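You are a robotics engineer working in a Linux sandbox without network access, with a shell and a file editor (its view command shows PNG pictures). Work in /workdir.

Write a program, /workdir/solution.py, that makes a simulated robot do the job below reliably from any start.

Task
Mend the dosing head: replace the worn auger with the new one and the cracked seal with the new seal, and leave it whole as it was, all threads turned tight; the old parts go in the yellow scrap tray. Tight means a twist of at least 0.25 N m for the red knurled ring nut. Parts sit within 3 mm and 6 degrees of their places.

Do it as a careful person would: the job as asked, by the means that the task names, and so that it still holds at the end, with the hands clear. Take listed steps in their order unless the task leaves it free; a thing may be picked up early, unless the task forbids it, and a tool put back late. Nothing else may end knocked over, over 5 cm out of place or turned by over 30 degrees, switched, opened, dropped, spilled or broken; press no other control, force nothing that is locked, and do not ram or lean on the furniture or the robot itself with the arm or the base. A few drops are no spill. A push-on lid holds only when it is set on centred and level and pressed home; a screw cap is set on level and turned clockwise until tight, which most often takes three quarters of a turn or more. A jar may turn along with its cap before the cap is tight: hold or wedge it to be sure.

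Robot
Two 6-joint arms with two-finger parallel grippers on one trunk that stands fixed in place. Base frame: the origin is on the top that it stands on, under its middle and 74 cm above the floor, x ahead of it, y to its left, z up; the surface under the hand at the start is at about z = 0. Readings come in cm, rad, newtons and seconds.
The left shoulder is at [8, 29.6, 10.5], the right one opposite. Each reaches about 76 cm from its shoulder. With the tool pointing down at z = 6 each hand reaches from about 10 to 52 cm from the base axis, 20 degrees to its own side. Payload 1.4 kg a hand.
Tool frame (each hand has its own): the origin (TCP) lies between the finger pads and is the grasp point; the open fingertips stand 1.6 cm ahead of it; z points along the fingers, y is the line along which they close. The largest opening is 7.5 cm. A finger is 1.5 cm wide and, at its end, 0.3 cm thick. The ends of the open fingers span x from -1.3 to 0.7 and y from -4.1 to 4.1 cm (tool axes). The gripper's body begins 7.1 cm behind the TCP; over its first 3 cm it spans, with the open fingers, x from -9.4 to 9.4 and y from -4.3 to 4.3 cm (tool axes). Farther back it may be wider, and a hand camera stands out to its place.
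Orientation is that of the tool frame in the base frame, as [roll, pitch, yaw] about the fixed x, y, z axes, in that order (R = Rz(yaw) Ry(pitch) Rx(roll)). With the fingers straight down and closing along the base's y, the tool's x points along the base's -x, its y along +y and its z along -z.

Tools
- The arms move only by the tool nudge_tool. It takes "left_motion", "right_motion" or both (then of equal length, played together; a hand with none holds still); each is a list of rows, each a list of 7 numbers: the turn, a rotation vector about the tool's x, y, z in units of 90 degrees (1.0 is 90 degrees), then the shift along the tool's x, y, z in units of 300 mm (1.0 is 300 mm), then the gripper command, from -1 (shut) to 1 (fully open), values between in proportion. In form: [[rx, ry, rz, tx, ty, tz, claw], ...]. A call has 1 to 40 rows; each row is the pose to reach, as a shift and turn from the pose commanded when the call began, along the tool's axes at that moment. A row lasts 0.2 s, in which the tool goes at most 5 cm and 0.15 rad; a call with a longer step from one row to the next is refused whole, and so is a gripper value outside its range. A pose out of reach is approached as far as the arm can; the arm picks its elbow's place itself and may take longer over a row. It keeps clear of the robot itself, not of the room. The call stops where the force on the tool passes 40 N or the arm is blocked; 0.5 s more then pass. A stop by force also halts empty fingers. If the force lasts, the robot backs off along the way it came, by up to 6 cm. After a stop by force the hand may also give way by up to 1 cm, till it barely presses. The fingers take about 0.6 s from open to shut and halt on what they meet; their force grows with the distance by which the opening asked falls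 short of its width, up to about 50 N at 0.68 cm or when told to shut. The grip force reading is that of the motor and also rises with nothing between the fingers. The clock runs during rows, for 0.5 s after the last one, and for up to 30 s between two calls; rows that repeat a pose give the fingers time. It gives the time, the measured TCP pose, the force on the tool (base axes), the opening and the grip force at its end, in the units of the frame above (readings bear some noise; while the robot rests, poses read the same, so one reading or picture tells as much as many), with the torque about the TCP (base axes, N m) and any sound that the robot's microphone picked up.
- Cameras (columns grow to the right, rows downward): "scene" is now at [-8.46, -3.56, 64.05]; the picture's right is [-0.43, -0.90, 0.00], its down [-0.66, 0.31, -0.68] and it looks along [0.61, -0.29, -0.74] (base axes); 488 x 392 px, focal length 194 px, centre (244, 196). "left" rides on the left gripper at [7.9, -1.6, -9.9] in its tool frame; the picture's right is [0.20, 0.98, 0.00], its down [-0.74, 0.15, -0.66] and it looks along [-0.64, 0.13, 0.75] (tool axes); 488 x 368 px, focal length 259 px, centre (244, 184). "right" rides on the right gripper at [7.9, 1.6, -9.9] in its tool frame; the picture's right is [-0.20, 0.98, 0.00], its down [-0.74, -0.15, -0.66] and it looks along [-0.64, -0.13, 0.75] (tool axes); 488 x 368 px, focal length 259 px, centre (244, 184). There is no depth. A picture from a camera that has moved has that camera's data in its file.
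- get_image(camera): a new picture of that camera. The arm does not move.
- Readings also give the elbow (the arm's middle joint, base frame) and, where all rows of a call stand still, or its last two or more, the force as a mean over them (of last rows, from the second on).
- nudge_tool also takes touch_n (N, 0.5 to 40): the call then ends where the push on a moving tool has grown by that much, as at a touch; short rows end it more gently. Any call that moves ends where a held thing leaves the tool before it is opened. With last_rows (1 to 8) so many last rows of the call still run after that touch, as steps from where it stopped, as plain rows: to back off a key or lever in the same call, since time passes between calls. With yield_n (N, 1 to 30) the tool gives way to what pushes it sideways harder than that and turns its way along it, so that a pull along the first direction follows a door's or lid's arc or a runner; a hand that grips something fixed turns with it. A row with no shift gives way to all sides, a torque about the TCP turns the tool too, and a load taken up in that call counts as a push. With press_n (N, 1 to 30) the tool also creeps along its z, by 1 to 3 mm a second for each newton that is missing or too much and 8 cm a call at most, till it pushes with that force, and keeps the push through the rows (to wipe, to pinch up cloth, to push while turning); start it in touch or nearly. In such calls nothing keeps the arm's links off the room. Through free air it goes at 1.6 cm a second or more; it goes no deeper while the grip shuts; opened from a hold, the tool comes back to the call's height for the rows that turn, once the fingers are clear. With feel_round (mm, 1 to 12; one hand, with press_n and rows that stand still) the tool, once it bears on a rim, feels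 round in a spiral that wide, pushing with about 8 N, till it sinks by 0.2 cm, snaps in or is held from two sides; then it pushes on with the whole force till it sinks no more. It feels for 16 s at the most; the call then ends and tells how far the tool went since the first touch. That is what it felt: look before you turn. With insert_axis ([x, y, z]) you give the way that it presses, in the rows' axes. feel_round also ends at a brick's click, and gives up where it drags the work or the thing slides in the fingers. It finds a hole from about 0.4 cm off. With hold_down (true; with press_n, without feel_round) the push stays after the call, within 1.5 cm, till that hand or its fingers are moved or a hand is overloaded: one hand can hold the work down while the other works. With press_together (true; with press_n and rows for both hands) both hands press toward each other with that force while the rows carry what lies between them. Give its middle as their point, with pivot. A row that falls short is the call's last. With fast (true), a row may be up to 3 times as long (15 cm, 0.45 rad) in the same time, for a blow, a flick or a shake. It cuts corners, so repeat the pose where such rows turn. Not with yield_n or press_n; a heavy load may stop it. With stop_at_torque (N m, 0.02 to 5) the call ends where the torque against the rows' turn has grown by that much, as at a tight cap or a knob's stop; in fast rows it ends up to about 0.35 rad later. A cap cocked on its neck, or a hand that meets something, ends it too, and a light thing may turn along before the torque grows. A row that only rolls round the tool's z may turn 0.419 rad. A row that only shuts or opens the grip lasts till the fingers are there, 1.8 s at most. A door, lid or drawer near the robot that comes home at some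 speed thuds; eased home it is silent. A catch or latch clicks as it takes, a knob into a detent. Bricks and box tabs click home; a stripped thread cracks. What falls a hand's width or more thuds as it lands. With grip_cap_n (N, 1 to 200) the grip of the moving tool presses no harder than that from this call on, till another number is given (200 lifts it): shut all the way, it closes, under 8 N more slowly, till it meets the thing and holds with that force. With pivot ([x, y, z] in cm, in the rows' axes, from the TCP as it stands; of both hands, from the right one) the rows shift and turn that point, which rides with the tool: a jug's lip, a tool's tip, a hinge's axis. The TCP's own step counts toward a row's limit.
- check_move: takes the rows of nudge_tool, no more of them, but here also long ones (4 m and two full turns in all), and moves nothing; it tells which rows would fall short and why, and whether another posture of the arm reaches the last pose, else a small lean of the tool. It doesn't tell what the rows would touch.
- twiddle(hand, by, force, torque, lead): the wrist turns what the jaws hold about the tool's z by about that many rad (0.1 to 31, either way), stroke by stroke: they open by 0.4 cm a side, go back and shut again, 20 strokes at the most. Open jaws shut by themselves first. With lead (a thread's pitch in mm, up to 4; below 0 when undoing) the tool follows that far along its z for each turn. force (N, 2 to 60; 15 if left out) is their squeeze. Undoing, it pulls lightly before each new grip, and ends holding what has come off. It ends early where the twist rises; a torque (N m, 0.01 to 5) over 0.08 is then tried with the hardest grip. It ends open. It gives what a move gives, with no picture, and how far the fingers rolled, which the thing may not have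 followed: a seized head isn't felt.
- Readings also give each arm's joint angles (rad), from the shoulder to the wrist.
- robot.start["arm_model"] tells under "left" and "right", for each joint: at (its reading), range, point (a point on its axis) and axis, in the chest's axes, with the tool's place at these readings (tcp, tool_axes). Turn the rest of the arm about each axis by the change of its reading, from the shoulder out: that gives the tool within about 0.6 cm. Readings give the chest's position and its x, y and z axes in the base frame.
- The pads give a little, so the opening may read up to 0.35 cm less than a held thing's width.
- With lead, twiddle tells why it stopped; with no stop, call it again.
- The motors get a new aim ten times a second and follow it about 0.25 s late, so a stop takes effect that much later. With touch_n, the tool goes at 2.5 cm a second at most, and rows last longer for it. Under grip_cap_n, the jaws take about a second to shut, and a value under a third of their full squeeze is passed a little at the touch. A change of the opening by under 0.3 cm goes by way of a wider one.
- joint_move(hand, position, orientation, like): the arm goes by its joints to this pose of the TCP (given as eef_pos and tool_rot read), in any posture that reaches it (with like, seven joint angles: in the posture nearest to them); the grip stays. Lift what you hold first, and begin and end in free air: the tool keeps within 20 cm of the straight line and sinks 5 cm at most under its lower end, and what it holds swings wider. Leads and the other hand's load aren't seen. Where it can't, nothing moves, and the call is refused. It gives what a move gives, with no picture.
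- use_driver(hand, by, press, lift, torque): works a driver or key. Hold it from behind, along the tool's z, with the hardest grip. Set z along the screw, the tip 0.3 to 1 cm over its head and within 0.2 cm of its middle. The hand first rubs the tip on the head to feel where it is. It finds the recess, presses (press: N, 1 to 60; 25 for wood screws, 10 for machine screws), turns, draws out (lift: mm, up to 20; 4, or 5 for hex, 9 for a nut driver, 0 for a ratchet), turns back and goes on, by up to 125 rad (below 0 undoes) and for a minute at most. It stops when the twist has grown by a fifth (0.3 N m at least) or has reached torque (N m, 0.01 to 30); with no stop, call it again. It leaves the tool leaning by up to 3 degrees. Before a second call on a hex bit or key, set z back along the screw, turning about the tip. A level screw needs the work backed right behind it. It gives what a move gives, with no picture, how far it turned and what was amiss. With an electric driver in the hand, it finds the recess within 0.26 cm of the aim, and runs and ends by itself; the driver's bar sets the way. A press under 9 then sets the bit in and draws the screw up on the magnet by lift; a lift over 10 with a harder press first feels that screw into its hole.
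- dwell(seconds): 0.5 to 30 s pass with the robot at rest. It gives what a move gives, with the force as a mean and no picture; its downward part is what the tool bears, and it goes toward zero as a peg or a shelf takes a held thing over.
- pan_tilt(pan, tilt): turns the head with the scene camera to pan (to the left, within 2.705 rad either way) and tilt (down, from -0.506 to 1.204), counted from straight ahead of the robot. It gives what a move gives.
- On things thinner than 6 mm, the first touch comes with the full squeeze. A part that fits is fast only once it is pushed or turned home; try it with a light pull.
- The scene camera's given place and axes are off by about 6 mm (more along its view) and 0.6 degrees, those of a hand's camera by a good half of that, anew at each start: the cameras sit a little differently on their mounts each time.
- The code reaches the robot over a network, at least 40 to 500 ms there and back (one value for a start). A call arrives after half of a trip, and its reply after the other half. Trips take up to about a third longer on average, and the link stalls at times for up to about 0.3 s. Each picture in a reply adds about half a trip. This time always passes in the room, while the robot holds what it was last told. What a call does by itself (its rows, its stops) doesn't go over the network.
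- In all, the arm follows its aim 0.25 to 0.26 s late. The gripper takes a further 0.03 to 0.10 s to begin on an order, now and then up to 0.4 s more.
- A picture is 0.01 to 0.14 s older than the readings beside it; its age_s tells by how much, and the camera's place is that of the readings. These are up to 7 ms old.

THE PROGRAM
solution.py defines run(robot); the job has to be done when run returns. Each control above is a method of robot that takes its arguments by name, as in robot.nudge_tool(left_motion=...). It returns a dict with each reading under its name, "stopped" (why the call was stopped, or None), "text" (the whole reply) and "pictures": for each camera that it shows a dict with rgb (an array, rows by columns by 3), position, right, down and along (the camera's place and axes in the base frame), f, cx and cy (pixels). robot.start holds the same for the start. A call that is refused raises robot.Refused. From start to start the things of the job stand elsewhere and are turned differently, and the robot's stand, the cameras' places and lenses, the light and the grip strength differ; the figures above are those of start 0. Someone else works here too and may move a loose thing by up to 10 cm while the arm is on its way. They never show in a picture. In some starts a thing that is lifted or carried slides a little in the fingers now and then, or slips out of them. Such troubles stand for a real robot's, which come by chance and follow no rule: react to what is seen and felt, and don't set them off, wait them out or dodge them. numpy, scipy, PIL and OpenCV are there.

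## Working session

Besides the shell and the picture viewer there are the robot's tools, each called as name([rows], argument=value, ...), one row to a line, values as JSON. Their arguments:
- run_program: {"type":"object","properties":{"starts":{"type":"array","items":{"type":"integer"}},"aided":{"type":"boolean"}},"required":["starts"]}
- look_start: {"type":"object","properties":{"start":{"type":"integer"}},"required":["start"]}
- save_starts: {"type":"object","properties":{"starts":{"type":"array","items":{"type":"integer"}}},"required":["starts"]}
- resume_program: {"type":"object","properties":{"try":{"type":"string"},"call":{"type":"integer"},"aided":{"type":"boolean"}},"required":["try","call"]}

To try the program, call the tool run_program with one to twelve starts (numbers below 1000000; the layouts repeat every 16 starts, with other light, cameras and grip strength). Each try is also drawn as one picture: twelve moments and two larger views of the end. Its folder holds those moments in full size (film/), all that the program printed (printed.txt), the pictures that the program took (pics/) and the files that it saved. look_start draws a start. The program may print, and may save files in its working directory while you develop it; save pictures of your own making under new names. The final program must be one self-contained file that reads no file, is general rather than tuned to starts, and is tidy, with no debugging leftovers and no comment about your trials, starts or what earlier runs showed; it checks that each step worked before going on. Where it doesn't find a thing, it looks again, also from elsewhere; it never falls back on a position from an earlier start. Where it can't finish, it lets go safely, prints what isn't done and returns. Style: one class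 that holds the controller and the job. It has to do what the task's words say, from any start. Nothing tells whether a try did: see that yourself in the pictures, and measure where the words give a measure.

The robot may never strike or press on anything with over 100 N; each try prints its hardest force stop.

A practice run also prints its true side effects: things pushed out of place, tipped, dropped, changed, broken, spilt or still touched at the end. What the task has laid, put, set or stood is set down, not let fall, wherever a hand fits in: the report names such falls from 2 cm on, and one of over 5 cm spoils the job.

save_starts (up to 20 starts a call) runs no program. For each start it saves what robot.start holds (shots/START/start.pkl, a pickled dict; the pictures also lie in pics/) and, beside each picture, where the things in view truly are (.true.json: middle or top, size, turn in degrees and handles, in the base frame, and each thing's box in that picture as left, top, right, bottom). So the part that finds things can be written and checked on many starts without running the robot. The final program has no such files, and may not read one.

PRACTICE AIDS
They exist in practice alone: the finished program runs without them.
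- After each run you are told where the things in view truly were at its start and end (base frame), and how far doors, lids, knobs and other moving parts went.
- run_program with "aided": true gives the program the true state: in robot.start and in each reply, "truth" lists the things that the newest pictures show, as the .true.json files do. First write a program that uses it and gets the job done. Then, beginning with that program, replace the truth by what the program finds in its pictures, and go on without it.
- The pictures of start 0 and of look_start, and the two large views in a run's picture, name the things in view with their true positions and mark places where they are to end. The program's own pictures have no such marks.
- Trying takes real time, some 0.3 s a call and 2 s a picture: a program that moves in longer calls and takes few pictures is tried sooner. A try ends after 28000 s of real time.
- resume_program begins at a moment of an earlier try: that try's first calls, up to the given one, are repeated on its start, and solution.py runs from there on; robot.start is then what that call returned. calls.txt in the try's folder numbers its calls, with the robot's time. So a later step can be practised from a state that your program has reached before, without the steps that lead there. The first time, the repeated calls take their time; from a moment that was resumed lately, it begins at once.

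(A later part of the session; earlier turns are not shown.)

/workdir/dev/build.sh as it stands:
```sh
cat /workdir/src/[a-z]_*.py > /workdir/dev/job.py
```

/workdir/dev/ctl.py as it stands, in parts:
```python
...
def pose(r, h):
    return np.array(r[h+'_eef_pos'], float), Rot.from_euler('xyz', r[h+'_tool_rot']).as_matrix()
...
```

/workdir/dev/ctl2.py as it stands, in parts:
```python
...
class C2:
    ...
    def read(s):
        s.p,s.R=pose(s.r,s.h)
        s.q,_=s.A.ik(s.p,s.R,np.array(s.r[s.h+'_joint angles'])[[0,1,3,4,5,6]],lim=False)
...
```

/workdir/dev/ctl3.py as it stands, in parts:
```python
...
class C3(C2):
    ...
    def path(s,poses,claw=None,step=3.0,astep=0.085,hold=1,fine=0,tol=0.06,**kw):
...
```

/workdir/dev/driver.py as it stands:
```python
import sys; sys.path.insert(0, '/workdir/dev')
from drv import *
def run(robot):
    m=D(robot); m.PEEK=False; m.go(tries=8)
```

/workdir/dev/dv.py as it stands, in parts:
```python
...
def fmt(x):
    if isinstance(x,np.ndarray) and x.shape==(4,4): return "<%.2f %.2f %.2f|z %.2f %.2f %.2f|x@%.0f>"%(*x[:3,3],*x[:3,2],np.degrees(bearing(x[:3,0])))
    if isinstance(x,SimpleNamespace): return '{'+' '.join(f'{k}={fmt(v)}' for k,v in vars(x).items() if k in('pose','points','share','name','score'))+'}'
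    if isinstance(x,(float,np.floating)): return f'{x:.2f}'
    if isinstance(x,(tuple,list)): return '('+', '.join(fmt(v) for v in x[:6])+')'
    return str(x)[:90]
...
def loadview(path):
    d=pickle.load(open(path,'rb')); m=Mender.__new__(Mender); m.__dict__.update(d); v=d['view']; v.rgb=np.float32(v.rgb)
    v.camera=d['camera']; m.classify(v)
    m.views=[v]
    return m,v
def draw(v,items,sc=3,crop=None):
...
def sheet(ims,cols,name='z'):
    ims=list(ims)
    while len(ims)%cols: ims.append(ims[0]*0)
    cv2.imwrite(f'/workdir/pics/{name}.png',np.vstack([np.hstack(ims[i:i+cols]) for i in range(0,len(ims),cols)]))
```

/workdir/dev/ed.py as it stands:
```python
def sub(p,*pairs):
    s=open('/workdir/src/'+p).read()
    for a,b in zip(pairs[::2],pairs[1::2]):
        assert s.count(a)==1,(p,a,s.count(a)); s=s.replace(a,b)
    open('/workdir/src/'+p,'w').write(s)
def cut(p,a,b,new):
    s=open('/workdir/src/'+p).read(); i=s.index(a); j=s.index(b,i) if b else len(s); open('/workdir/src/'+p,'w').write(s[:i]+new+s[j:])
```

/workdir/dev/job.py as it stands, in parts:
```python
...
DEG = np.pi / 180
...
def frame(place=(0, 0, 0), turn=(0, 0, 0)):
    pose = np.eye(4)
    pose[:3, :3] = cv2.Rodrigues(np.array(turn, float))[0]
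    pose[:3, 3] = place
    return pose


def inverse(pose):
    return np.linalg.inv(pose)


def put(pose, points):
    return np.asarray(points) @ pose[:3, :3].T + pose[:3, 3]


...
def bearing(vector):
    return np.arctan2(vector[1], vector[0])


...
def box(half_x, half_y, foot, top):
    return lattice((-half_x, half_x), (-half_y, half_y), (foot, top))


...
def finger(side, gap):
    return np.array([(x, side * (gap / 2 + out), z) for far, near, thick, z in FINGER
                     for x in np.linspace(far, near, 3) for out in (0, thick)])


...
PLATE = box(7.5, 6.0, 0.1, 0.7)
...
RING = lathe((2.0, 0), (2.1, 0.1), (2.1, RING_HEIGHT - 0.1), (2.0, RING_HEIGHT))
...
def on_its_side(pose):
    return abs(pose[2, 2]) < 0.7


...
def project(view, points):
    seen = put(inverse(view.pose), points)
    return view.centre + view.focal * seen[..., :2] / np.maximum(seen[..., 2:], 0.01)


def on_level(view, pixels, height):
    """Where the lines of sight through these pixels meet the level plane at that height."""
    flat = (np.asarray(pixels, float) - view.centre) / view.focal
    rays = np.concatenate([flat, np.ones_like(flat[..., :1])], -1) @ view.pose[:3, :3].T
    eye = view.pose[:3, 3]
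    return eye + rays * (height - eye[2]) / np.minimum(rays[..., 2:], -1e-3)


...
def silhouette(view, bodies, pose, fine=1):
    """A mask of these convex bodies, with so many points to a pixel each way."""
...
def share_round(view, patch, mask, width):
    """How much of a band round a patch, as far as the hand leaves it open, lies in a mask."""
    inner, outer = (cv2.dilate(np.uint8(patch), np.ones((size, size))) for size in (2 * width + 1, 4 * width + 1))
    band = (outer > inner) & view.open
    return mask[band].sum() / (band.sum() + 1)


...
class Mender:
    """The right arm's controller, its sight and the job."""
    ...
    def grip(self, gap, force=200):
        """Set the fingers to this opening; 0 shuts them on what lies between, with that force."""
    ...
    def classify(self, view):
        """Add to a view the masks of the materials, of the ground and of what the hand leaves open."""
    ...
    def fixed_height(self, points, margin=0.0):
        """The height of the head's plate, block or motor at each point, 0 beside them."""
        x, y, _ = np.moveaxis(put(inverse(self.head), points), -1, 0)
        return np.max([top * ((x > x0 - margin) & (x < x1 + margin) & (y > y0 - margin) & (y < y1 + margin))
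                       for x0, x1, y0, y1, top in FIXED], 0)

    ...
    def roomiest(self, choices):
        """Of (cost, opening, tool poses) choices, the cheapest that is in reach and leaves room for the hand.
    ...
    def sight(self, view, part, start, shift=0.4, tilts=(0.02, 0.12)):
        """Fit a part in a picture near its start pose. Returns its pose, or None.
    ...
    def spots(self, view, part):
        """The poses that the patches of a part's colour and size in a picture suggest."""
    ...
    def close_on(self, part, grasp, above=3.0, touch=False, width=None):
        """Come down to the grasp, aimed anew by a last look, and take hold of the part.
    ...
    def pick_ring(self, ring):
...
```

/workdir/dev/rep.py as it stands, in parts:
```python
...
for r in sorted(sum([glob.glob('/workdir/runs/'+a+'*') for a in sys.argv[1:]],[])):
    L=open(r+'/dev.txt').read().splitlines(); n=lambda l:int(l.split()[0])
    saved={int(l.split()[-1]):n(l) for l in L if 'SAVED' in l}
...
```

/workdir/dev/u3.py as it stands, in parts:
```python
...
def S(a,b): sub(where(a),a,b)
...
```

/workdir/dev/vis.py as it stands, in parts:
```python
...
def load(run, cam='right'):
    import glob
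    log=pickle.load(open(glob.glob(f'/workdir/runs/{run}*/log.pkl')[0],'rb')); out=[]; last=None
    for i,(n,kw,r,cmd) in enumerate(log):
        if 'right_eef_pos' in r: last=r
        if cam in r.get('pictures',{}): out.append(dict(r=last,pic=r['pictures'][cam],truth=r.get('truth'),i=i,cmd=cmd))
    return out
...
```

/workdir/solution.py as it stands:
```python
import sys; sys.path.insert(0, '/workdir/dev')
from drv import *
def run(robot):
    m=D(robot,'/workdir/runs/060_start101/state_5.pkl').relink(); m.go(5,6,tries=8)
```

```bash
cd /workdir && ls runs/061_start101/*.pkl | tr '\n' ' '; sed -n 1,200p dev/dv.py | grep -n "^def \|^class \|    def " ; sed -n '/^def loadview/,/^def sheet/p' dev/dv.py; sed -n '/^def sheet/,$p' dev/dv.py | head -20
```

```text
runs/061_start101/state_6.pkl runs/061_start101/state_7.pkl runs/061_start101/view143.pkl runs/061_start101/view145.pkl runs/061_start101/view155.pkl runs/061_start101/view157.pkl runs/061_start101/view168.pkl runs/061_start101/view170.pkl runs/061_start101/view181.pkl runs/061_start101/view183.pkl runs/061_start101/view194.pkl 6:class Spy:
7:    def __init__(s, robot):
9:    def __getattr__(s, name):
11:        def call(**kw):
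17:def fmt(x):
23:class Dev(Mender):
25:    def __init__(s, robot, state=None):
31:    def trace(s,name):
33:        def g(*a,**k):
36:    def say(s,*a): print(s.robot.n,f'{s.robot.t:.0f}s',*a,file=s.f,flush=True)
37:    def state(s,views=12):
39:    def save(s,tag):
41:    def look(s,camera='right'):
45:    def play(s,aims,**o):
51:    def where(s,*a): s.say(*a,fmt(s.pose),'F',s.force,'T',s.reply['right_torque'],'gap',s.gap)
52:    def true(s,*names):
55:def loadview(path):
60:def draw(v,items,sc=3,crop=None):
71:def sheet(ims,cols,name='z'):
def loadview(path):
    d=pickle.load(open(path,'rb')); m=Mender.__new__(Mender); m.__dict__.update(d); v=d['view']; v.rgb=np.float32(v.rgb)
    v.camera=d['camera']; m.classify(v)
    m.views=[v]
    return m,v
def draw(v,items,sc=3,crop=None):
    im=cv2.resize(np.uint8(255*(v.rgb[...,::-1]/255)**0.75),None,fx=sc,fy=sc,interpolation=cv2.INTER_CUBIC)
    for bodies,pose,col in items:
        P,_=outline(v,bodies,pose,1.5)
        for u,w in project(v,put(pose,P)):
            if abs(u)<2000 and abs(w)<2000: cv2.circle(im,(int(u*sc),int(w*sc)),0 if sc<4 else 1,col,-1)
    if crop is not None:
        u,w=(project(v,crop[0])*sc).astype(int); h=int(crop[1]*sc); im=cv2.copyMakeBorder(im,h*3,h*3,h*3,h*3,0)[max(0,w+2*h):max(0,w+2*h)+2*h,max(0,u+2*h):max(0,u+2*h)+2*h]
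        if im.shape[:2]!=(2*h,2*h): im=np.zeros((2*h,2*h,3),np.uint8)
    im=im[::-1,::-1].copy() if v.camera=='right' else im
    cv2.putText(im,str(getattr(v,'n','')),(4,16),0,0.55,(0,255,255),1); return im
def sheet(ims,cols,name='z'):
def sheet(ims,cols,name='z'):
    ims=list(ims)
    while len(ims)%cols: ims.append(ims[0]*0)
    cv2.imwrite(f'/workdir/pics/{name}.png',np.vstack([np.hstack(ims[i:i+cols]) for i in range(0,len(ims),cols)]))
```

```bash
cd /workdir/dev && cat > u5.py <<'E'
from dv import *
ims=[]
for n in (143,145,155,157,168,170):
    m,v=loadview(f'/workdir/runs/061_start101/view{n}.pkl'); p=m.seal
    start=p.pose if p.pose is not None else frame([41.6,-16.4,0])
    s=m.sight(v,p,start,(0.4,0.4,0.3)); print(n,fmt(start),'->',None if s is None else fmt(s))
    items=[([box(1.5,4.85,1,4)+[0,4.85,0]],m.head,(255,0,255)),([PLATE],m.head,(255,255,255))]
    if s is not None: items.append(([RING],s,(0,255,255)))
    ims.append(draw(v,items,3,(np.array([41.6,-16.4,0.4]),65)))
sheet(ims,3)
E
python u5.py
```

```text
143 <41.60 -16.40 0.00|z 0.00 0.00 1.00|x@0> -> <41.46 -16.50 0.20|z 0.00 -0.00 1.00|x@0>
145 <41.58 -16.48 0.03|z 0.00 -0.00 1.00|x@-0> -> <41.32 -16.46 0.48|z 0.01 -0.01 1.00|x@-0>
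155 <41.32 -16.46 0.48|z 0.01 -0.01 1.00|x@-0> -> <41.46 -17.42 0.44|z 0.00 -0.01 1.00|x@-0>
157 <41.43 -17.46 0.49|z 0.00 -0.02 1.00|x@-0> -> <41.34 -17.63 0.53|z -0.01 -0.02 1.00|x@-0>
168 <41.34 -17.63 0.53|z -0.01 -0.02 1.00|x@-0> -> <41.17 -16.68 0.56|z -0.00 -0.02 1.00|x@-0>
170 <41.17 -16.68 0.56|z -0.00 -0.02 1.00|x@-0> -> <41.32 -16.50 0.36|z 0.01 -0.02 1.00|x@-0>
```

View /workdir/pics/z.png

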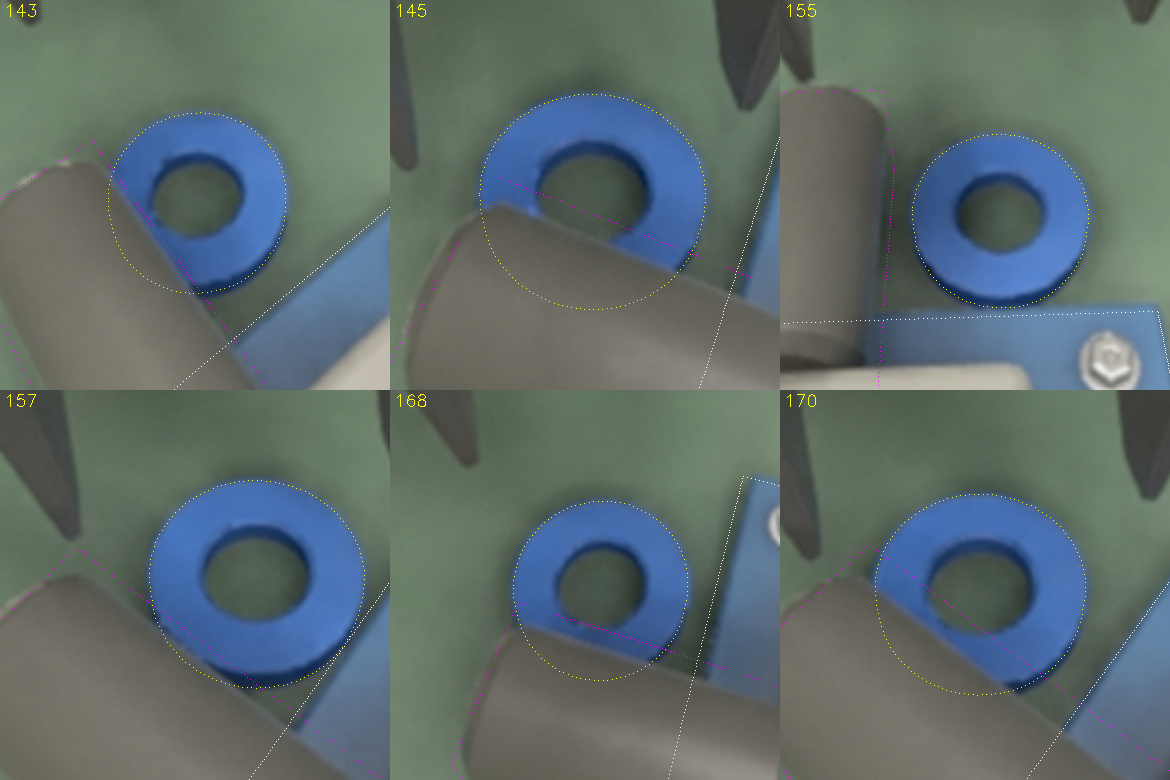

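```bash
cd /workdir/dev && cp job.py job_old.py && python - <<'E'
from u3 import *
S('''        taken |= points[..., 2] < self.fixed_height(points) + 0.3 * (fixed > 1) * fixed
''','''        taken |= points[..., 2] < self.fixed_height(points) + 0.3 * (fixed > 1) * fixed
        taken |= (points[..., 2] < 0.6) & (self.fixed_height(points, 0.4) > 0)
''')
S('''            choices.append((abs(offset) / 100 + lean / 8, self.gap, [pose]))
        self.close_on(ring, self.roomiest(choices)[1], 2.5, touch=not mounted)
''','''            choices += [(abs(offset) / 100 + lean / 8 + 3 * less, self.gap - less, [pose]) for less in (0, 0.5)]
        gap, grasp = self.roomiest(choices)
        if gap < self.gap:
            self.grip(gap)
        self.close_on(ring, grasp, 2.5, touch=not mounted)
''')
E
cd .. && sh dev/build.sh && cd dev && cat > u6.py <<'E'
from dv import *
import job, job_old, glob, re
class Stop(Exception): pass
def choose(mod,run,n,state):
    d=pickle.load(open(f'/workdir/runs/{run}/view{n:03d}.pkl','rb')); m=mod.Mender.__new__(mod.Mender); m.__dict__.update(d)
    st=pickle.load(open(f'/workdir/runs/{run}/state_{state}.pkl','rb'))
    vs=st['views']+[d['view']]; d['view'].camera=d['camera']
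    for v in vs: v.rgb=np.float32(v.rgb); m.classify(v)
    m.views=vs; p=m.seal; v=vs[-1]
    c=[q for q in m.spots(v,p)]; p.pose=m.sight(v,p,c[0],(0.6,0.6,0.2))
    out=[]
    m.grip=lambda g,*a: setattr(m,'gap',g); m.locate=lambda p: None
    def co(r,g,*a,**k): out.append((m.gap,g)); raise Stop
    m.close_on=co
    try: m.pick_ring(p)
    except Stop: pass
    gap,g=out[0]; h=inverse(m.head)
    pts=put(h@g,np.vstack([finger(-1,gap),finger(1,gap)])); tip=pts[pts[:,2]<0.9]
    pl=np.maximum(abs(tip[:,0])-7.5,abs(tip[:,1])-6).min(); lo=pts[pts[:,2]<4]; mo=np.maximum(abs(lo[:,0])-1.5,lo[:,1]-9.7).min()
    return f"seal {np.round(put(h,p.pose[:3,3])[:2],1)} gap {gap:.1f} x@{bearing(g[:3,0])/DEG:.0f} lean {np.degrees(np.arccos(-g[2,2])):.0f} plate {pl:.2f} motor {mo:.2f}"
cases=[('061_start101',n,'060_start101') for n in (143,155,168)]
for r in sorted(glob.glob('/workdir/runs/052_*')+glob.glob('/workdir/runs/041_*')):
    t=open(r+'/dev.txt').read(); k=re.search(r'SAVED 5\n(\d+) ',t)
    if k: cases.append((r.split('/')[-1],int(k[1]),None))
import shutil; shutil.copy('/workdir/runs/060_start101/state_5.pkl','/workdir/runs/061_start101/')
for run,n,_ in cases:
    try: a,b=choose(job_old,run,n,5),choose(job,run,n,5); print(run,n,a,'' if a==b else ' => '+b.split(']')[1])
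    except Exception as e: print(run,n,repr(e))
E
python u6.py
```

```text
061_start101 143 seal [3.5 9.1] gap 5.6 x@171 lean 0 plate 0.20 motor 1.25  =>  gap 5.6 x@-174 lean 0 plate 0.64 motor 0.60
061_start101 155 seal [4.1 8.4] gap 5.6 x@-175 lean 0 plate -0.05 motor 0.02 
061_start101 168 seal [3.5 8.7] gap 5.6 x@-174 lean 10 plate 0.34 motor -0.06  =>  gap 5.6 x@-174 lean 0 plate 0.28 motor 0.27
041_start51 141 AttributeError("'types.SimpleNamespace' object has no attribute 'fell'")
041_start52 145 AttributeError("'types.SimpleNamespace' object has no attribute 'fell'")
041_start53 144 AttributeError("'types.SimpleNamespace' object has no attribute 'fell'")
041_start54 144 AttributeError("'types.SimpleNamespace' object has no attribute 'fell'")
041_start55 144 AttributeError("'types.SimpleNamespace' object has no attribute 'fell'")
041_start56 142 AttributeError("'types.SimpleNamespace' object has no attribute 'fell'")
052_start43 143 seal [ 7.4 11. ] gap 5.6 x@168 lean 0 plate 2.07 motor 3.73 
052_start47 147 seal [29.1 -0.2] gap 5.6 x@167 lean 20 plate 19.61 motor 24.43 
052_start58 142 seal [ 9.9 12.5] gap 5.6 x@165 lean 10 plate 3.52 motor 5.60 
052_start62 162 seal [ 12.7 -18. ] gap 5.6 x@156 lean 0 plate 8.82 motor 9.25 
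052_start64 152 seal [ -2.6 -13.1] gap 5.6 x@168 lean 0 plate 4.15 motor -1.49 
052_start76 142 seal [25.6 -5.5] gap 5.6 x@118 lean 0 plate 16.65 motor 22.39 
052_start77 153 seal [ 11.5 -13.7] gap 5.6 x@161 lean 0 plate 4.66 motor 7.72 
052_start81 144 seal [14.7 13.6] gap 5.6 x@161 lean 10 plate 7.98 motor 10.62 
052_start89 150 seal [27.   4.6] gap 5.6 x@174 lean 20 plate 17.21 motor 22.07 
```

```bash
cd /workdir/dev && python - <<'E'
from u3 import *
S("lean / 8 + 3 * less,","lean / 8 + 1.4 * less,")
E
cd .. && sh dev/build.sh && cd dev && sed -i "s/+glob.glob('\/workdir\/runs\/041_\*')//" u6.py && python u6.py
```

```text
061_start101 143 seal [3.5 9.1] gap 5.6 x@171 lean 0 plate 0.20 motor 1.25  =>  gap 5.6 x@-174 lean 0 plate 0.64 motor 0.60
061_start101 155 seal [4.1 8.4] gap 5.6 x@-175 lean 0 plate -0.05 motor 0.02 
061_start101 168 seal [3.5 8.7] gap 5.6 x@-174 lean 10 plate 0.34 motor -0.06  =>  gap 5.6 x@-174 lean 0 plate 0.28 motor 0.27
052_start43 143 seal [ 7.4 11. ] gap 5.6 x@168 lean 0 plate 2.07 motor 3.73 
052_start47 147 seal [29.1 -0.2] gap 5.6 x@167 lean 20 plate 19.61 motor 24.43 
052_start58 142 seal [ 9.9 12.5] gap 5.6 x@165 lean 10 plate 3.52 motor 5.60 
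052_start62 162 seal [ 12.7 -18. ] gap 5.6 x@156 lean 0 plate 8.82 motor 9.25 
052_start64 152 seal [ -2.6 -13.1] gap 5.6 x@168 lean 0 plate 4.15 motor -1.49 
052_start76 142 seal [25.6 -5.5] gap 5.6 x@118 lean 0 plate 16.65 motor 22.39 
052_start77 153 seal [ 11.5 -13.7] gap 5.6 x@161 lean 0 plate 4.66 motor 7.72 
052_start81 144 seal [14.7 13.6] gap 5.6 x@161 lean 10 plate 7.98 motor 10.62 
052_start89 150 seal [27.   4.6] gap 5.6 x@174 lean 20 plate 17.21 motor 22.07 
```

```bash
cd /workdir/dev && python - <<'E'
from u3 import *
S('''            choices += [(abs(offset) / 100 + lean / 8 + 1.4 * less, self.gap - less, [pose]) for less in (0, 0.5)]
        gap, grasp = self.roomiest(choices)
        if gap < self.gap:
            self.grip(gap)
        self.close_on(ring, grasp, 2.5, touch=not mounted)
''','''            choices.append((abs(offset) / 100 + lean / 8, self.gap, [pose]))
        self.close_on(ring, self.roomiest(choices)[1], 2.5, touch=not mounted)
''')
E
cd .. && sh dev/build.sh && diff dev/final_059.py dev/job.py; cp dev/driver.py solution.py
```

```text
120,121c120,122
< # What is fixed on the table, in the head's frame: from and to along x and y, and height
< FIXED = [(-7.5, 7.5, -6, 6, 0.8), (-4.4, 4.4, -3.9, 3.9, 3.4), (-1.5, 1.5, 0, 9.7, 4.0)]
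---
> # The head's plate, block and motor, in its own frame: from and to along x and y, and height
> MOTOR = (-1.5, 1.5, 0, 9.7, 4.0)
> FIXED = [(-7.5, 7.5, -6, 6, 0.8), (-4.4, 4.4, -3.9, 3.9, 3.4), MOTOR]
799a801
>         taken |= (points[..., 2] < 0.6) & (self.fixed_height(points, 0.4) > 0)
1028a1031,1036
>         """Lift the held part; one that lies partly under the motor is drawn out first."""
>         x, y, z = put(inverse(self.head) @ self.pose @ self.held.in_hand, self.held.hull).T
>         _, side, _, end, _ = np.add(MOTOR, 1.0)
>         under = side - abs(x[(y > 6) & (y < end) & (z < 1.5)]).min(initial=side)
>         if under > 0:
>             self.line(moved(self.pose, self.head[:3, 0] * np.sign(x.mean()) * under + Z * 0.3), 0.6, free=False)
```

run_program(starts=[69,85,117,133,92,124,90,84], aided=true)

```text
start 69: the program ran to its end; ended at 671 s after 357 calls; force stops 0; side effects: none; picture: runs/062_start69/film.png
truly, at the start (base frame, cm): new seal middle [42.3, -16.1, 0.4], turned 66.0 degrees; dosing tube middle [33.6, -20.2, 10.4], turned -45.0 degrees; new auger middle [53.9, -36.9, 1.0], turned 121.0 degrees; red knurled ring nut middle [33.6, -20.2, 6.1], turned -45.0 degrees; yellow scrap tray top [18.7, -4.6, 0.4], turned -45.0 degrees; nail brush middle [38.9, 29.0, 1.7], turned -53.0 degrees; auger holder middle [49.8, -28.9, 1.3], turned -8.0 degrees; torch middle [26.2, 38.9, 2.2], turned -31.0 degrees; leaflet middle [56.3, -3.2, 13.3], turned -53.0 degrees; yellow scrap tray middle [18.7, -4.6, 1.8], turned -45.0 degrees
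truly, at the end (base frame, cm): dosing tube middle [33.6, -20.2, 10.4], turned -61.0 degrees; red knurled ring nut middle [33.6, -20.2, 6.1], turned 20.0 degrees; worn auger middle [16.7, -2.3, 1.4], turned -45.0 degrees; cracked seal middle [21.0, -6.1, 0.8], turned -18.0 degrees; yellow scrap tray top [18.7, -4.6, 0.4], turned -45.0 degrees; nail brush middle [38.9, 29.0, 1.7], turned -53.0 degrees; torch middle [26.2, 38.9, 2.2], turned -31.0 degrees; leaflet middle [56.3, -3.2, 13.3], turned -53.0 degrees; auger holder middle [49.8, -28.9, 1.3], turned -8.0 degrees; yellow scrap tray middle [18.7, -4.6, 1.8], turned -45.0 degrees
The dosing head is mended.

start 85: the program ran to its end; ended at 646 s after 368 calls; force stops 0; side effects: none; picture: runs/062_start85/film.png
truly, at the start (base frame, cm): new seal middle [42.3, -16.1, 0.4], turned 66.0 degrees; dosing tube middle [33.6, -20.2, 10.4], turned -45.0 degrees; new auger middle [53.9, -36.9, 1.0], turned 121.0 degrees; red knurled ring nut middle [33.6, -20.2, 6.1], turned -45.0 degrees; yellow scrap tray top [18.7, -4.6, 0.4], turned -45.0 degrees; nail brush middle [38.9, 29.0, 1.7], turned -53.0 degrees; auger holder middle [49.8, -28.9, 1.3], turned -8.0 degrees; torch middle [26.2, 38.9, 2.2], turned -31.0 degrees; leaflet middle [56.3, -3.2, 13.3], turned -53.0 degrees; yellow scrap tray middle [18.7, -4.6, 1.8], turned -45.0 degrees
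truly, at the end (base frame, cm): dosing tube middle [33.6, -20.1, 10.4], turned -92.0 degrees; red knurled ring nut middle [33.6, -20.2, 6.1], turned 41.0 degrees; worn auger middle [17.0, -2.1, 1.4], turned -47.0 degrees; cracked seal middle [21.3, -5.3, 0.8], turned -18.0 degrees; yellow scrap tray top [18.7, -4.6, 0.4], turned -45.0 degrees; nail brush middle [38.9, 29.0, 1.7], turned -53.0 degrees; torch middle [26.2, 38.9, 2.2], turned -31.0 degrees; leaflet middle [56.3, -3.2, 13.3], turned -53.0 degrees; auger holder middle [49.8, -28.9, 1.3], turned -8.0 degrees; yellow scrap tray middle [18.7, -4.6, 1.8], turned -45.0 degrees
The dosing head is mended.

start 117: the program ran to its end; ended at 653 s after 348 calls; force stops 0; side effects: none; picture: runs/062_start117/film.png
truly, at the start (base frame, cm): new seal middle [42.3, -16.1, 0.4], turned 66.0 degrees; dosing tube middle [33.6, -20.2, 10.4], turned -45.0 degrees; new auger middle [53.9, -36.9, 1.0], turned 121.0 degrees; red knurled ring nut middle [33.6, -20.2, 6.1], turned -45.0 degrees; yellow scrap tray top [18.7, -4.6, 0.4], turned -45.0 degrees; nail brush middle [38.9, 29.0, 1.7], turned -53.0 degrees; auger holder middle [49.8, -28.9, 1.3], turned -8.0 degrees; torch middle [26.2, 38.9, 2.2], turned -31.0 degrees; leaflet middle [56.3, -3.2, 13.3], turned -53.0 degrees; yellow scrap tray middle [18.7, -4.6, 1.8], turned -45.0 degrees
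truly, at the end (base frame, cm): dosing tube middle [33.6, -20.2, 10.4], turned -78.0 degrees; red knurled ring nut middle [33.6, -20.2, 6.1], turned 38.0 degrees; worn auger middle [16.8, -1.1, 1.4], turned -45.0 degrees; cracked seal middle [21.7, -5.6, 0.8], turned -18.0 degrees; yellow scrap tray top [18.7, -4.6, 0.4], turned -45.0 degrees; nail brush middle [38.9, 29.0, 1.7], turned -53.0 degrees; torch middle [26.2, 38.9, 2.2], turned -31.0 degrees; leaflet middle [56.3, -3.2, 13.3], turned -53.0 degrees; auger holder middle [49.8, -28.9, 1.3], turned -8.0 degrees; yellow scrap tray middle [18.7, -4.6, 1.8], turned -45.0 degrees
The dosing head is mended.

start 133: the program ran to its end; ended at 871 s after 396 calls; force stops 0; side effects: none; picture: runs/062_start133/film.png
truly, at the start (base frame, cm): new seal middle [42.3, -16.1, 0.4], turned 66.0 degrees; dosing tube middle [33.6, -20.2, 10.4], turned -45.0 degrees; new auger middle [53.9, -36.9, 1.0], turned 121.0 degrees; red knurled ring nut middle [33.6, -20.2, 6.1], turned -45.0 degrees; yellow scrap tray top [18.7, -4.6, 0.4], turned -45.0 degrees; nail brush middle [38.9, 29.0, 1.7], turned -53.0 degrees; auger holder middle [49.8, -28.9, 1.3], turned -8.0 degrees; torch middle [26.2, 38.9, 2.2], turned -31.0 degrees; leaflet middle [56.3, -3.2, 13.3], turned -53.0 degrees; yellow scrap tray middle [18.7, -4.6, 1.8], turned -45.0 degrees
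truly, at the end (base frame, cm): dosing tube middle [33.6, -20.2, 10.4], turned -47.0 degrees; red knurled ring nut middle [33.6, -20.2, 6.1], turned 39.0 degrees; worn auger middle [16.1, -3.2, 1.4], turned -45.0 degrees; cracked seal middle [22.2, -5.6, 0.8], turned -18.0 degrees; yellow scrap tray top [18.7, -4.6, 0.4], turned -45.0 degrees; nail brush middle [38.9, 29.0, 1.7], turned -53.0 degrees; torch middle [26.2, 38.9, 2.2], turned -31.0 degrees; leaflet middle [56.3, -3.2, 13.3], turned -53.0 degrees; auger holder middle [49.8, -28.9, 1.3], turned -8.0 degrees; yellow scrap tray middle [18.7, -4.6, 1.8], turned -45.0 degrees
Trying to take off the brass ring: the brass ring has slipped out of the fingers
Trying to take off the brass ring: the hand met something on its way down (the hand fell short)
Trying to take off the brass ring: the brass ring is no longer where it was
Trying to take off the brass ring: the brass ring is no longer where it was
The dosing head is mended.

start 92: the program ran to its end; ended at 593 s after 347 calls; force stops 0; side effects: none; picture: runs/062_start92/film.png
truly, at the start (base frame, cm): new seal middle [48.1, -41.9, 0.4], turned 60.0 degrees; dosing tube middle [33.6, -20.2, 10.4], turned -45.0 degrees; new auger middle [31.5, -26.0, 1.8], turned -145.0 degrees; red knurled ring nut middle [33.6, -20.2, 6.1], turned -45.0 degrees; yellow scrap tray top [18.7, -4.6, 0.4], turned -45.0 degrees; nail brush middle [38.9, 29.0, 1.7], turned -53.0 degrees; auger holder middle [49.5, -28.3, 1.3], turned -45.0 degrees; torch middle [26.2, 38.9, 2.2], turned -31.0 degrees; leaflet middle [60.9, -6.5, 13.3], turned -49.0 degrees; yellow scrap tray middle [18.7, -4.6, 1.8], turned -45.0 degrees
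truly, at the end (base frame, cm): dosing tube middle [33.6, -20.1, 10.4], turned -43.0 degrees; red knurled ring nut middle [33.6, -20.2, 6.1], turned 11.0 degrees; worn auger middle [17.6, -2.5, 1.4], turned -42.0 degrees; cracked seal middle [21.6, -5.7, 0.8], turned -16.0 degrees; yellow scrap tray top [18.7, -4.6, 0.4], turned -45.0 degrees; nail brush middle [38.9, 29.0, 1.7], turned -53.0 degrees; torch middle [26.2, 38.9, 2.2], turned -31.0 degrees; auger holder middle [49.5, -28.3, 1.3], turned -45.0 degrees; yellow scrap tray middle [18.7, -4.6, 1.8], turned -45.0 degrees; leaflet middle [60.9, -6.5, 13.3], turned -49.0 degrees
The dosing head is mended.

start 124: the program ran to its end; ended at 769 s after 364 calls; force stops 0; side effects: none; picture: runs/062_start124/film.png
truly, at the start (base frame, cm): new seal middle [48.1, -41.9, 0.4], turned 60.0 degrees; dosing tube middle [33.6, -20.2, 10.4], turned -45.0 degrees; new auger middle [31.5, -26.0, 1.8], turned -145.0 degrees; red knurled ring nut middle [33.6, -20.2, 6.1], turned -45.0 degrees; yellow scrap tray top [18.7, -4.6, 0.4], turned -45.0 degrees; nail brush middle [38.9, 29.0, 1.7], turned -53.0 degrees; auger holder middle [49.5, -28.3, 1.3], turned -45.0 degrees; torch middle [26.2, 38.9, 2.2], turned -31.0 degrees; leaflet middle [60.9, -6.5, 13.3], turned -49.0 degrees; yellow scrap tray middle [18.7, -4.6, 1.8], turned -45.0 degrees
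truly, at the end (base frame, cm): dosing tube middle [33.6, -20.1, 10.4], turned -48.0 degrees; red knurled ring nut middle [33.6, -20.2, 6.1], turned -26.0 degrees; worn auger middle [17.2, -2.8, 1.4], turned -45.0 degrees; cracked seal middle [21.1, -6.7, 0.8], turned -17.0 degrees; yellow scrap tray top [18.7, -4.6, 0.4], turned -45.0 degrees; nail brush middle [38.9, 29.0, 1.7], turned -53.0 degrees; torch middle [26.2, 38.9, 2.2], turned -31.0 degrees; auger holder middle [49.5, -28.3, 1.3], turned -45.0 degrees; yellow scrap tray middle [18.7, -4.6, 1.8], turned -45.0 degrees; leaflet middle [60.9, -6.5, 13.3], turned -49.0 degrees
Trying to fit the new auger: the hand met something on its way down (the hand fell short)
The dosing head is mended.

start 90: the program ran to its end; ended at 612 s after 351 calls; force stops 0; side effects: none; picture: runs/062_start90/film.png
truly, at the start (base frame, cm): new seal middle [49.5, -18.1, 0.4], turned 31.0 degrees; dosing tube middle [33.6, -20.2, 10.4], turned -45.0 degrees; new auger middle [53.5, -38.2, 1.0], turned -53.0 degrees; red knurled ring nut middle [33.6, -20.2, 6.1], turned -45.0 degrees; yellow scrap tray top [18.7, -4.6, 0.4], turned -45.0 degrees; nail brush middle [38.9, 29.0, 1.7], turned -53.0 degrees; auger holder middle [49.7, -35.5, 1.3], turned -53.0 degrees; torch middle [26.2, 38.9, 2.2], turned -31.0 degrees; leaflet middle [59.5, -3.2, 13.3], turned -37.0 degrees; yellow scrap tray middle [18.7, -4.6, 1.8], turned -45.0 degrees
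truly, at the end (base frame, cm): dosing tube middle [33.6, -20.1, 10.4], turned -84.0 degrees; red knurled ring nut middle [33.6, -20.2, 6.1], turned 17.0 degrees; worn auger middle [15.7, -2.0, 1.4], turned -49.0 degrees; cracked seal middle [21.2, -5.5, 0.8], turned -18.0 degrees; yellow scrap tray top [18.7, -4.6, 0.4], turned -45.0 degrees; nail brush middle [38.9, 29.0, 1.7], turned -53.0 degrees; torch middle [26.2, 38.9, 2.2], turned -31.0 degrees; auger holder middle [49.6, -35.3, 1.3], turned -51.0 degrees; leaflet middle [59.5, -3.2, 13.3], turned -37.0 degrees; yellow scrap tray middle [18.7, -4.6, 1.8], turned -45.0 degrees
The dosing head is mended.

start 84: the program ran to its end; ended at 732 s after 351 calls; force stops 0; side effects: none; picture: runs/062_start84/film.png
truly, at the start (base frame, cm): new seal middle [38.4, -37.8, 0.4], turned -51.0 degrees; dosing tube middle [33.6, -20.2, 10.4], turned -45.0 degrees; new auger middle [59.4, -31.7, 1.0], turned -68.0 degrees; red knurled ring nut middle [33.6, -20.2, 6.1], turned -45.0 degrees; worn auger middle [33.6, -20.2, 9.5], turned -45.0 degrees; yellow scrap tray top [18.7, -4.6, 0.4], turned -45.0 degrees; nail brush middle [38.9, 29.0, 1.7], turned -53.0 degrees; auger holder middle [50.7, -30.0, 1.3], turned -68.0 degrees; torch middle [26.2, 38.9, 2.2], turned -31.0 degrees; leaflet middle [57.3, -6.4, 13.3], turned -33.0 degrees; yellow scrap tray middle [18.7, -4.6, 1.8], turned -45.0 degrees
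truly, at the end (base frame, cm): dosing tube middle [33.6, -20.2, 10.4], turned -52.0 degrees; red knurled ring nut middle [33.6, -20.2, 6.1], turned 91.0 degrees; worn auger middle [18.2, -3.6, 1.4], turned -45.0 degrees; cracked seal middle [22.6, -7.3, 0.8], turned -18.0 degrees; yellow scrap tray top [18.7, -4.6, 0.4], turned -45.0 degrees; nail brush middle [38.9, 29.0, 1.7], turned -53.0 degrees; torch middle [26.2, 38.9, 2.2], turned -31.0 degrees; auger holder middle [50.7, -30.0, 1.3], turned -68.0 degrees; leaflet middle [57.3, -6.4, 13.3], turned -33.0 degrees; yellow scrap tray middle [18.7, -4.6, 1.8], turned -45.0 degrees
Trying to fit the new seal: the new seal is no longer where it was
The dosing head is mended.
```

```bash
cd /workdir && cp dev/final_059.py solution.py; cd dev && python rep.py 062 | cut -c1-230
```

```text
62_start117 calls [15, 75, 16, 16, 18, 27, 28, 67, 85] lands [1, 1, 1] bears [2, 3, 16] fine 10  0.6] ['0.61', '-0.01'] seal[33.6 -20.1 5.6]/0 back[33.6 -20.2 6.4]/0 auge[33.6 -20.2 9.5]/0
62_start124 calls [15, 76, 15, 18, 18, 27, 26, 74, 94] lands [1, 1, 1] bears [3, 2, 15] fine 17  0.59] ['0.56', '-0.01'] seal[33.6 -20.1 5.6]/0 back[33.6 -20.1 6.4]/0 auge[33.6 -20.1 9.5]/0
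      203 409s SETBACK Setback the hand met something on its way down (the hand fell short) ['pick_auger', 'close_on', 'touch_down', 'touch_down', 'must']
62_start133 calls [15, 78, 15, 69, 21, 27, 27, 53, 90] lands [1, 1, 1] bears [2, 2, 5] fine 14  0.56] ['0.59', '-0.02'] seal[33.6 -20.1 5.6]/0 back[33.6 -20.1 6.4]/0 auge[33.6 -20.2 9.5]/0
      120 256s SETBACK Setback the brass ring has slipped out of the fingers ['park_ring', 'set_down', 'travel', 'track', 'play', 'play', 'check_fingers']
      131 283s SETBACK Setback the hand met something on its way down (the hand fell short) ['pick_ring', 'pick_edgewise', 'close_on', 'descend', 'must']
      142 307s SETBACK Setback the brass ring is no longer where it was ['pick_ring', 'pick_edgewise', 'close_on']
      150 327s SETBACK Setback the brass ring is no longer where it was ['pick_ring', 'pick_edgewise', 'close_on']
062_start69 calls [15, 77, 15, 16, 19, 29, 24, 49, 112] lands [1, 1, 1] bears [3, 3, 4] fine 33  0.63] ['0.55', '-0.02'] seal[33.6 -20.1 5.6]/0 back[33.6 -20.1 6.4]/0 auge[33.6 -20.2 9.5]/0
062_start84 calls [15, 75, 16, 17, 18, 34, 27, 60, 88] lands [1, 1, 1] bears [3, 2, 13] fine 13  0.58] ['0.57', '-0.02'] seal[33.6 -20.2 5.6]/0 back[33.6 -20.1 6.4]/0 auge[33.6 -20.2 9.5]/0
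      146 286s SETBACK Setback the new seal is no longer where it was ['pick_ring', 'close_on']
062_start85 calls [15, 77, 15, 16, 18, 61, 28, 49, 88] lands [9, 1, 1] bears [12, 3, 2] fine 10  0.56] ['0.58', '0.02'] seal[33.6 -20.2 5.6]/0 back[33.6 -20.1 6.4]/0 auge[33.6 -20.2 9.5]/0
062_start90 calls [15, 77, 15, 17, 18, 27, 26, 69, 86] lands [1, 1, 1] bears [3, 3, 12] fine 10  0.57] ['0.59', '-0.00'] seal[33.6 -20.2 5.6]/0 back[33.6 -20.1 6.4]/0 auge[33.6 -20.2 9.5]/0
062_start92 calls [15, 77, 15, 17, 19, 27, 27, 59, 90] lands [1, 1, 1] bears [2, 3, 9] fine 12  0.57] ['0.57', '-0.04'] seal[33.6 -20.1 5.6]/0 back[33.6 -20.1 6.4]/0 auge[33.6 -20.2 9.5]/0
```

```bash
cd /workdir && awk '$1>=116 && $1<=175' runs/062_start133/dev.txt | cut -c1-170; echo; awk '$1>=140 && $1<=200' runs/062_start85/dev.txt | cut -c1-150; ls runs/062_start133/view1[2-6]*.pkl | sed 's/.*view//' | tr '\n' ' '
```

```text
116 249s grip <32.61 -20.53 8.29|z 0.00 0.01 -1.00|x@-161> F [ 0.76 -0.06  2.99] T [0.02, -0.03, -0.01] gap 4.01
118 251s hold True <0.17 0.00 1.95|z 0.01 -0.00 -1.00|x@-116> -> <0.13 -0.01 1.95|z 0.01 0.00 -1.00|x@-116>
120 256s SETBACK Setback the brass ring has slipped out of the fingers ['park_ring', 'set_down', 'travel', 'track', 'play', 'play', 'check_fingers']
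128 276s roomiest -> (2.99, <26.82 -6.87 3.00|z -0.19 -0.18 -0.97|x@-136>)
131 283s SETBACK Setback the hand met something on its way down (the hand fell short) ['pick_ring', 'pick_edgewise', 'close_on', 'descend', 'must']
140 300s roomiest -> (2.99, <26.56 -4.47 3.00|z -0.00 0.00 -1.00|x@-46>)
142 307s SETBACK Setback the brass ring is no longer where it was ['pick_ring', 'pick_edgewise', 'close_on']
148 322s roomiest -> (2.97, <26.85 -4.85 3.00|z -0.00 0.00 -1.00|x@-46>)
150 327s SETBACK Setback the brass ring is no longer where it was ['pick_ring', 'pick_edgewise', 'close_on']
159 348s roomiest -> (5.69, <33.11 -32.67 1.60|z 0.00 0.00 -1.00|x@-141>)
166 364s touch 3 [-0.01 -0.08  0.17] F [0.2 1.3 8.1] T [0.05, 0.12, -0.1]
168 367s grip <33.20 -32.71 1.92|z -0.00 -0.00 -1.00|x@-141> F [-0.39  0.54  4.41] T [0.0, 0.05, 0.0] gap 4.02
170 369s hold True <0.10 0.00 1.57|z -0.02 -0.00 -1.00|x@-141> -> <0.28 -0.01 1.57|z -0.02 0.00 -1.00|x@-141>
174 383s touch 3 [ 0.07 -0.02  0.43] F [2.6 0.7 9.9] T [-0.09, 0.23, -0.04]
174 383s let go brass ring <27.77 -46.68 2.00|z 0.02 -0.01 -1.00|x@142> F [2.6 0.7 9.9] T [-0.09, 0.23, -0.04] gap 4.02

141 226s in_tray cracked seal -> True
141 226s SAVED 5
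144 231s roomiest -> (5.66, <41.67 -16.43 1.69|z 0.00 0.00 -1.00|x@-174>)
150 241s touch 2 [0.09 0.12 0.51] F [0.2 0.4 0.4] T [-0.04, 0.01, 0.0]
152 243s grip <41.56 -16.08 2.57|z 0.01 0.01 -1.00|x@-174> F [0.75 0.4  1.39] T [-0.07, 0.03, 0.03] gap 3.97
155 246s hold True <0.27 0.00 1.58|z -0.00 -0.00 -1.00|x@-174> -> <0.69 0.02 1.59|z -0.01 0.00 -1.00|x@-174>
157 250s hold True <0.69 0.02 1.59|z -0.01 0.00 -1.00|x@-174> -> <0.69 0.03 1.59|z -0.01 0.00 -1.00|x@-174>
157 250s sight_plate -> <32.53 -20.49 0.29|z 0.00 0.00 1.00|x@-44>
162 259s land [-0.08 -0.07  8.1 ]
163 262s bear 2.5 [-0.05 -0.06  8.12] off -0 F [-2.4 -1.8  4.2]
167 270s land [ 0.06 -0.06  8.07]
168 272s bear 2.5 [ 0.07 -0.04  8.09] off -0 F [-2.2 -2.   7.6]
170 276s land [-0.13  0.11  8.11]
171 279s bear 2.5 [-0.17  0.17  8.08] off 1 F [-0.9 -0.2  7.1]
173 282s land [-0.15 -0.26  8.05]
174 285s bear 2.5 [-0.13 -0.21  8.08] off 0 F [-1.8 -2.1  7.8]
176 289s land [0.15 0.14 8.02]
177 292s bear 2.5 [0.13 0.14 8.05] off 0 F [-1.  -1.9  7.8]
181 299s land [-0.79  0.1   8.14]
182 302s bear 2.5 [-0.77  0.09  8.14] off 0 F [-4.  -0.5  4.7]
186 310s land [ 0.11 -0.35  8.08]
187 312s bear 2.5 [ 0.1  -0.27  8.1 ] off 0 F [-2.5 -1.5  6.5]
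189 316s land [-0.07  0.43  8.04]
190 319s bear 2.5 [-0.1  0.5  8.1] off -0 F [-1.4 -2.2  5.6]
194 326s land [-0.42 -0.09  6.6 ]
195 329s bear 2.5 [-0.35 -0.1   6.03] off 0 F [-2.6 -1.6  4.4]
196 331s bear 3 [-0.38 -0.01  5.92] off 1 F [ 0.8 -0.6 17. ]
197 333s bear 6 [-0.35 -0.06  5.88] off 2 F [ 0.9 -0.9 19.3]
198 334s bear 9 [-0.3  -0.2   5.87] off 1 F [ 0.5 -2.  20.9]
198 334s let go new seal <32.96 -20.45 7.47|z 0.01 0.00 -1.00|x@-159> F [ 0.5 -2.  20.9] T [0.36, 0.0, 0.04] gap 3.97
125.pkl 127.pkl 130.pkl 136.pkl 138.pkl 142.pkl 147.pkl 150.pkl 155.pkl 157.pkl 159.pkl 161.pkl 
```

```bash
cd /workdir/dev && cat > u7.py <<'E'
from dv import *
ims=[]
for n in (125,127,130,136,138,147,155,157):
    m,v=loadview(f'/workdir/runs/062_start133/view{n}.pkl'); p=m.brass
    sp=m.spots(v,p); print(n,fmt(p.pose),[np.round(s[:3,3],1).tolist() for s in sp])
    im=draw(v,[([RING],p.pose,(255,0,255))]+[([RING],s,(0,0,255)) for s in sp],1); ims.append(cv2.resize(im,(366,276)))
sheet(ims,4)
E
python u7.py; cd ..; cat runs/0{41,42,52,60,62}_*/dev.txt | grep " touch " | python -c "
import sys,re,numpy as np
R=[]
for l in sys.stdin:
    a=re.findall(r'\[([^\]]*)\]',l); R.append((float(a[0].split()[2]),float(a[1].split()[2]),int(l.split()[3])))
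R=np.array(R); print(len(R),np.percentile(R[:,1],[1,2,5,10,25,50,90]).round(1)); print(R[R[:,1]<3.6].tolist())"
```

```text
125 <28.35 -40.55 0.00|z 0.00 0.00 1.00|x@0> []
127 <28.35 -40.55 0.00|z 0.00 0.00 1.00|x@0> []
130 <27.09 -7.16 2.18|z -0.68 0.72 -0.16|x@-75> []
136 <27.35 -7.98 2.25|z -0.70 0.69 -0.17|x@-73> []
138 <27.35 -7.98 2.25|z -0.70 0.69 -0.17|x@-73> []
147 <26.30 -4.72 2.19|z 0.66 0.65 0.39|x@53> []
155 <26.59 -5.11 2.21|z 0.66 0.64 0.39|x@53> []
157 <26.59 -5.11 2.21|z 0.66 0.64 0.39|x@53> [[32.6, -32.7, -0.0]]
289 [0.3 1.2 2.4 4.1 5.6 7.  9.6]
[[0.57, 2.3, 2.0], [0.5, -0.8, 2.0], [0.19, 2.5, 3.0], [0.82, 0.7, 1.0], [0.14, 2.1, 3.0], [0.51, 3.3, 2.0], [-0.05, 1.6, 4.0], [0.18, 0.3, 3.0], [0.84, 3.5, 1.0], [0.11, 0.2, 3.0], [0.17, 1.7, 3.0], [0.45, 1.4, 2.0], [0.27, 2.3, 3.0], [0.77, 3.3, 1.0], [-0.09, 2.4, 4.0], [-0.07, 3.0, 4.0], [0.13, 0.1, 3.0], [0.51, 0.4, 2.0], [0.37, 2.4, 3.0], [0.32, 1.4, 3.0]]
```

View /workdir/pics/z.png

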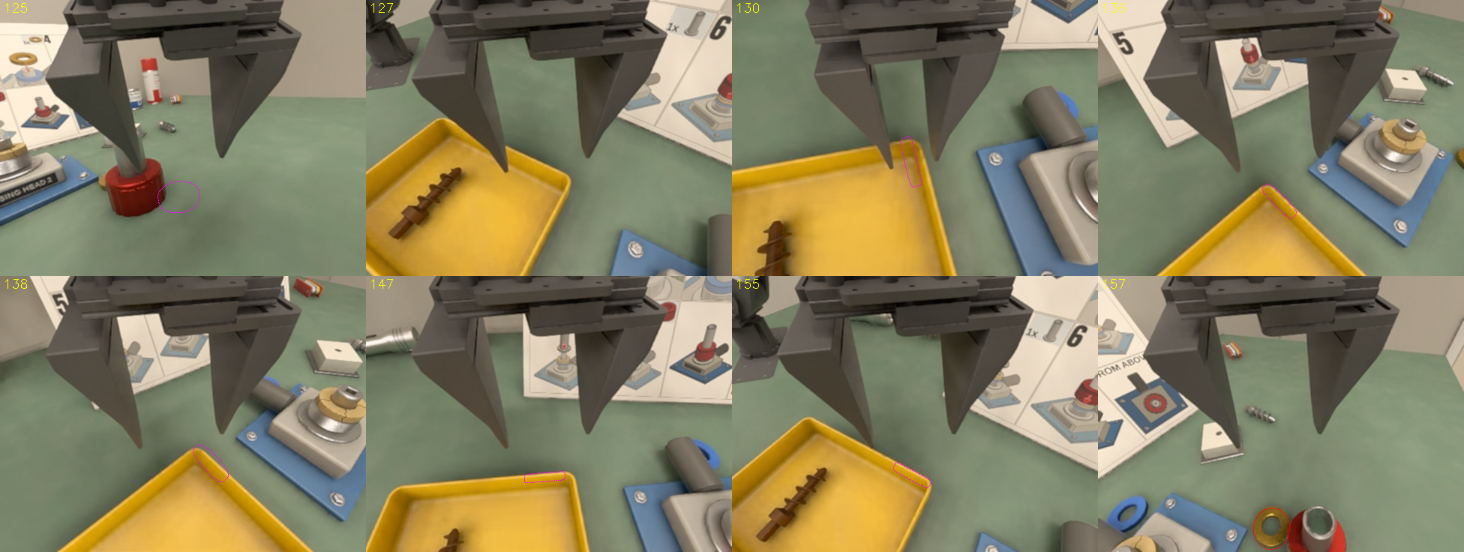

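```bash
cd /workdir/dev && cat > u8.py <<'E'
from dv import *
import job,re,glob,os
def shares(m,v,p,start):
    got=[]; f0=job.fit
    def f(*a,**k):
        r=f0(*a,**k); got.append(r); return r
    job.fit=f; p.fell=True; s=m.sight(v,p,start,(0.6,0.6,0.2)); job.fit=f0
    if s is None: return None
    r=[g for g in got if g.pose is s][0]
    mask=v.masks[p.colour]
    return f"{r.share:.2f}/{share_round(v,silhouette(v,[p.marks],s),mask,2):.2f}{'s' if on_its_side(s) else ''}"
out=[]
for n in (127,130,136,138,142,147,150):
    m,v=loadview(f'/workdir/runs/062_start133/view{n}.pkl'); p=m.brass
    out.append(shares(m,v,p,p.pose if n>127 else frame([27,-6.9,0])))
print('false',out)
for run in sorted(glob.glob('/workdir/runs/0[45]*')):
    if not os.path.exists(run+'/dev.txt'): continue
    t=open(run+'/dev.txt').read(); out=[]
    for name,n,pos in re.findall(r'locate (tube|brass ring|cracked seal|new seal) .*\n(?:.* T .*\n)*(\d+) \d+s found \[(.*)\]',t):
        pos=np.array(pos.split(),float)
        if not ((name=='tube' and 2.6<pos[2]<4) or (name!='tube' and 1.8<pos[2]<2.6)): continue
        m,v=loadview(run+f'/view{int(n):03d}.pkl'); p={q.name:q for q in (m.tube,m.brass,m.cracked,m.seal)}[name]
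        if not hasattr(m,'tray'): m.tray=None
        st=frame(on_level(v,project(v,pos),p.marks[:,2].max()/2)*[1,1,0])
        out.append(name[0]+str(shares(m,v,p,st)))
    if out: print(run[-11:],*out)
E
python u8.py
```

```text
false ['0.45/0.50s', '0.38/0.48s', None, None, None, '0.41/0.56s', None]
043_start65 b0.77/0.00s
046_start75 t0.85/0.00s t0.78/0.00s t0.70/0.00s t0.93/0.00s t0.77/0.00s t0.93/0.00s t0.79/0.00s t0.72/0.00s t0.85/0.00s t0.77/0.00s
048_start75 t0.92/0.00s t0.89/0.00s t0.54/0.00s t0.88/0.00s t0.68/0.00s
049_start75 t0.92/0.00s t0.62/0.01s tNone t0.73/0.00s t0.73/0.02s
050_start75 t0.93/0.00s t0.66/0.00s t0.92/0.00s t0.88/0.00s
051_start75 tNone t0.49/0.10s
056_start81 b0.91/0.00s b0.75/0.00s b0.83/0.00s b0.96/0.00s b0.74/0.00s
057_start81 b0.96/0.00s b0.73/0.00s b0.53/0.00s b0.99/0.00s b0.78/0.00s
058_start81 b1.00/0.00s c0.81/0.00s
```

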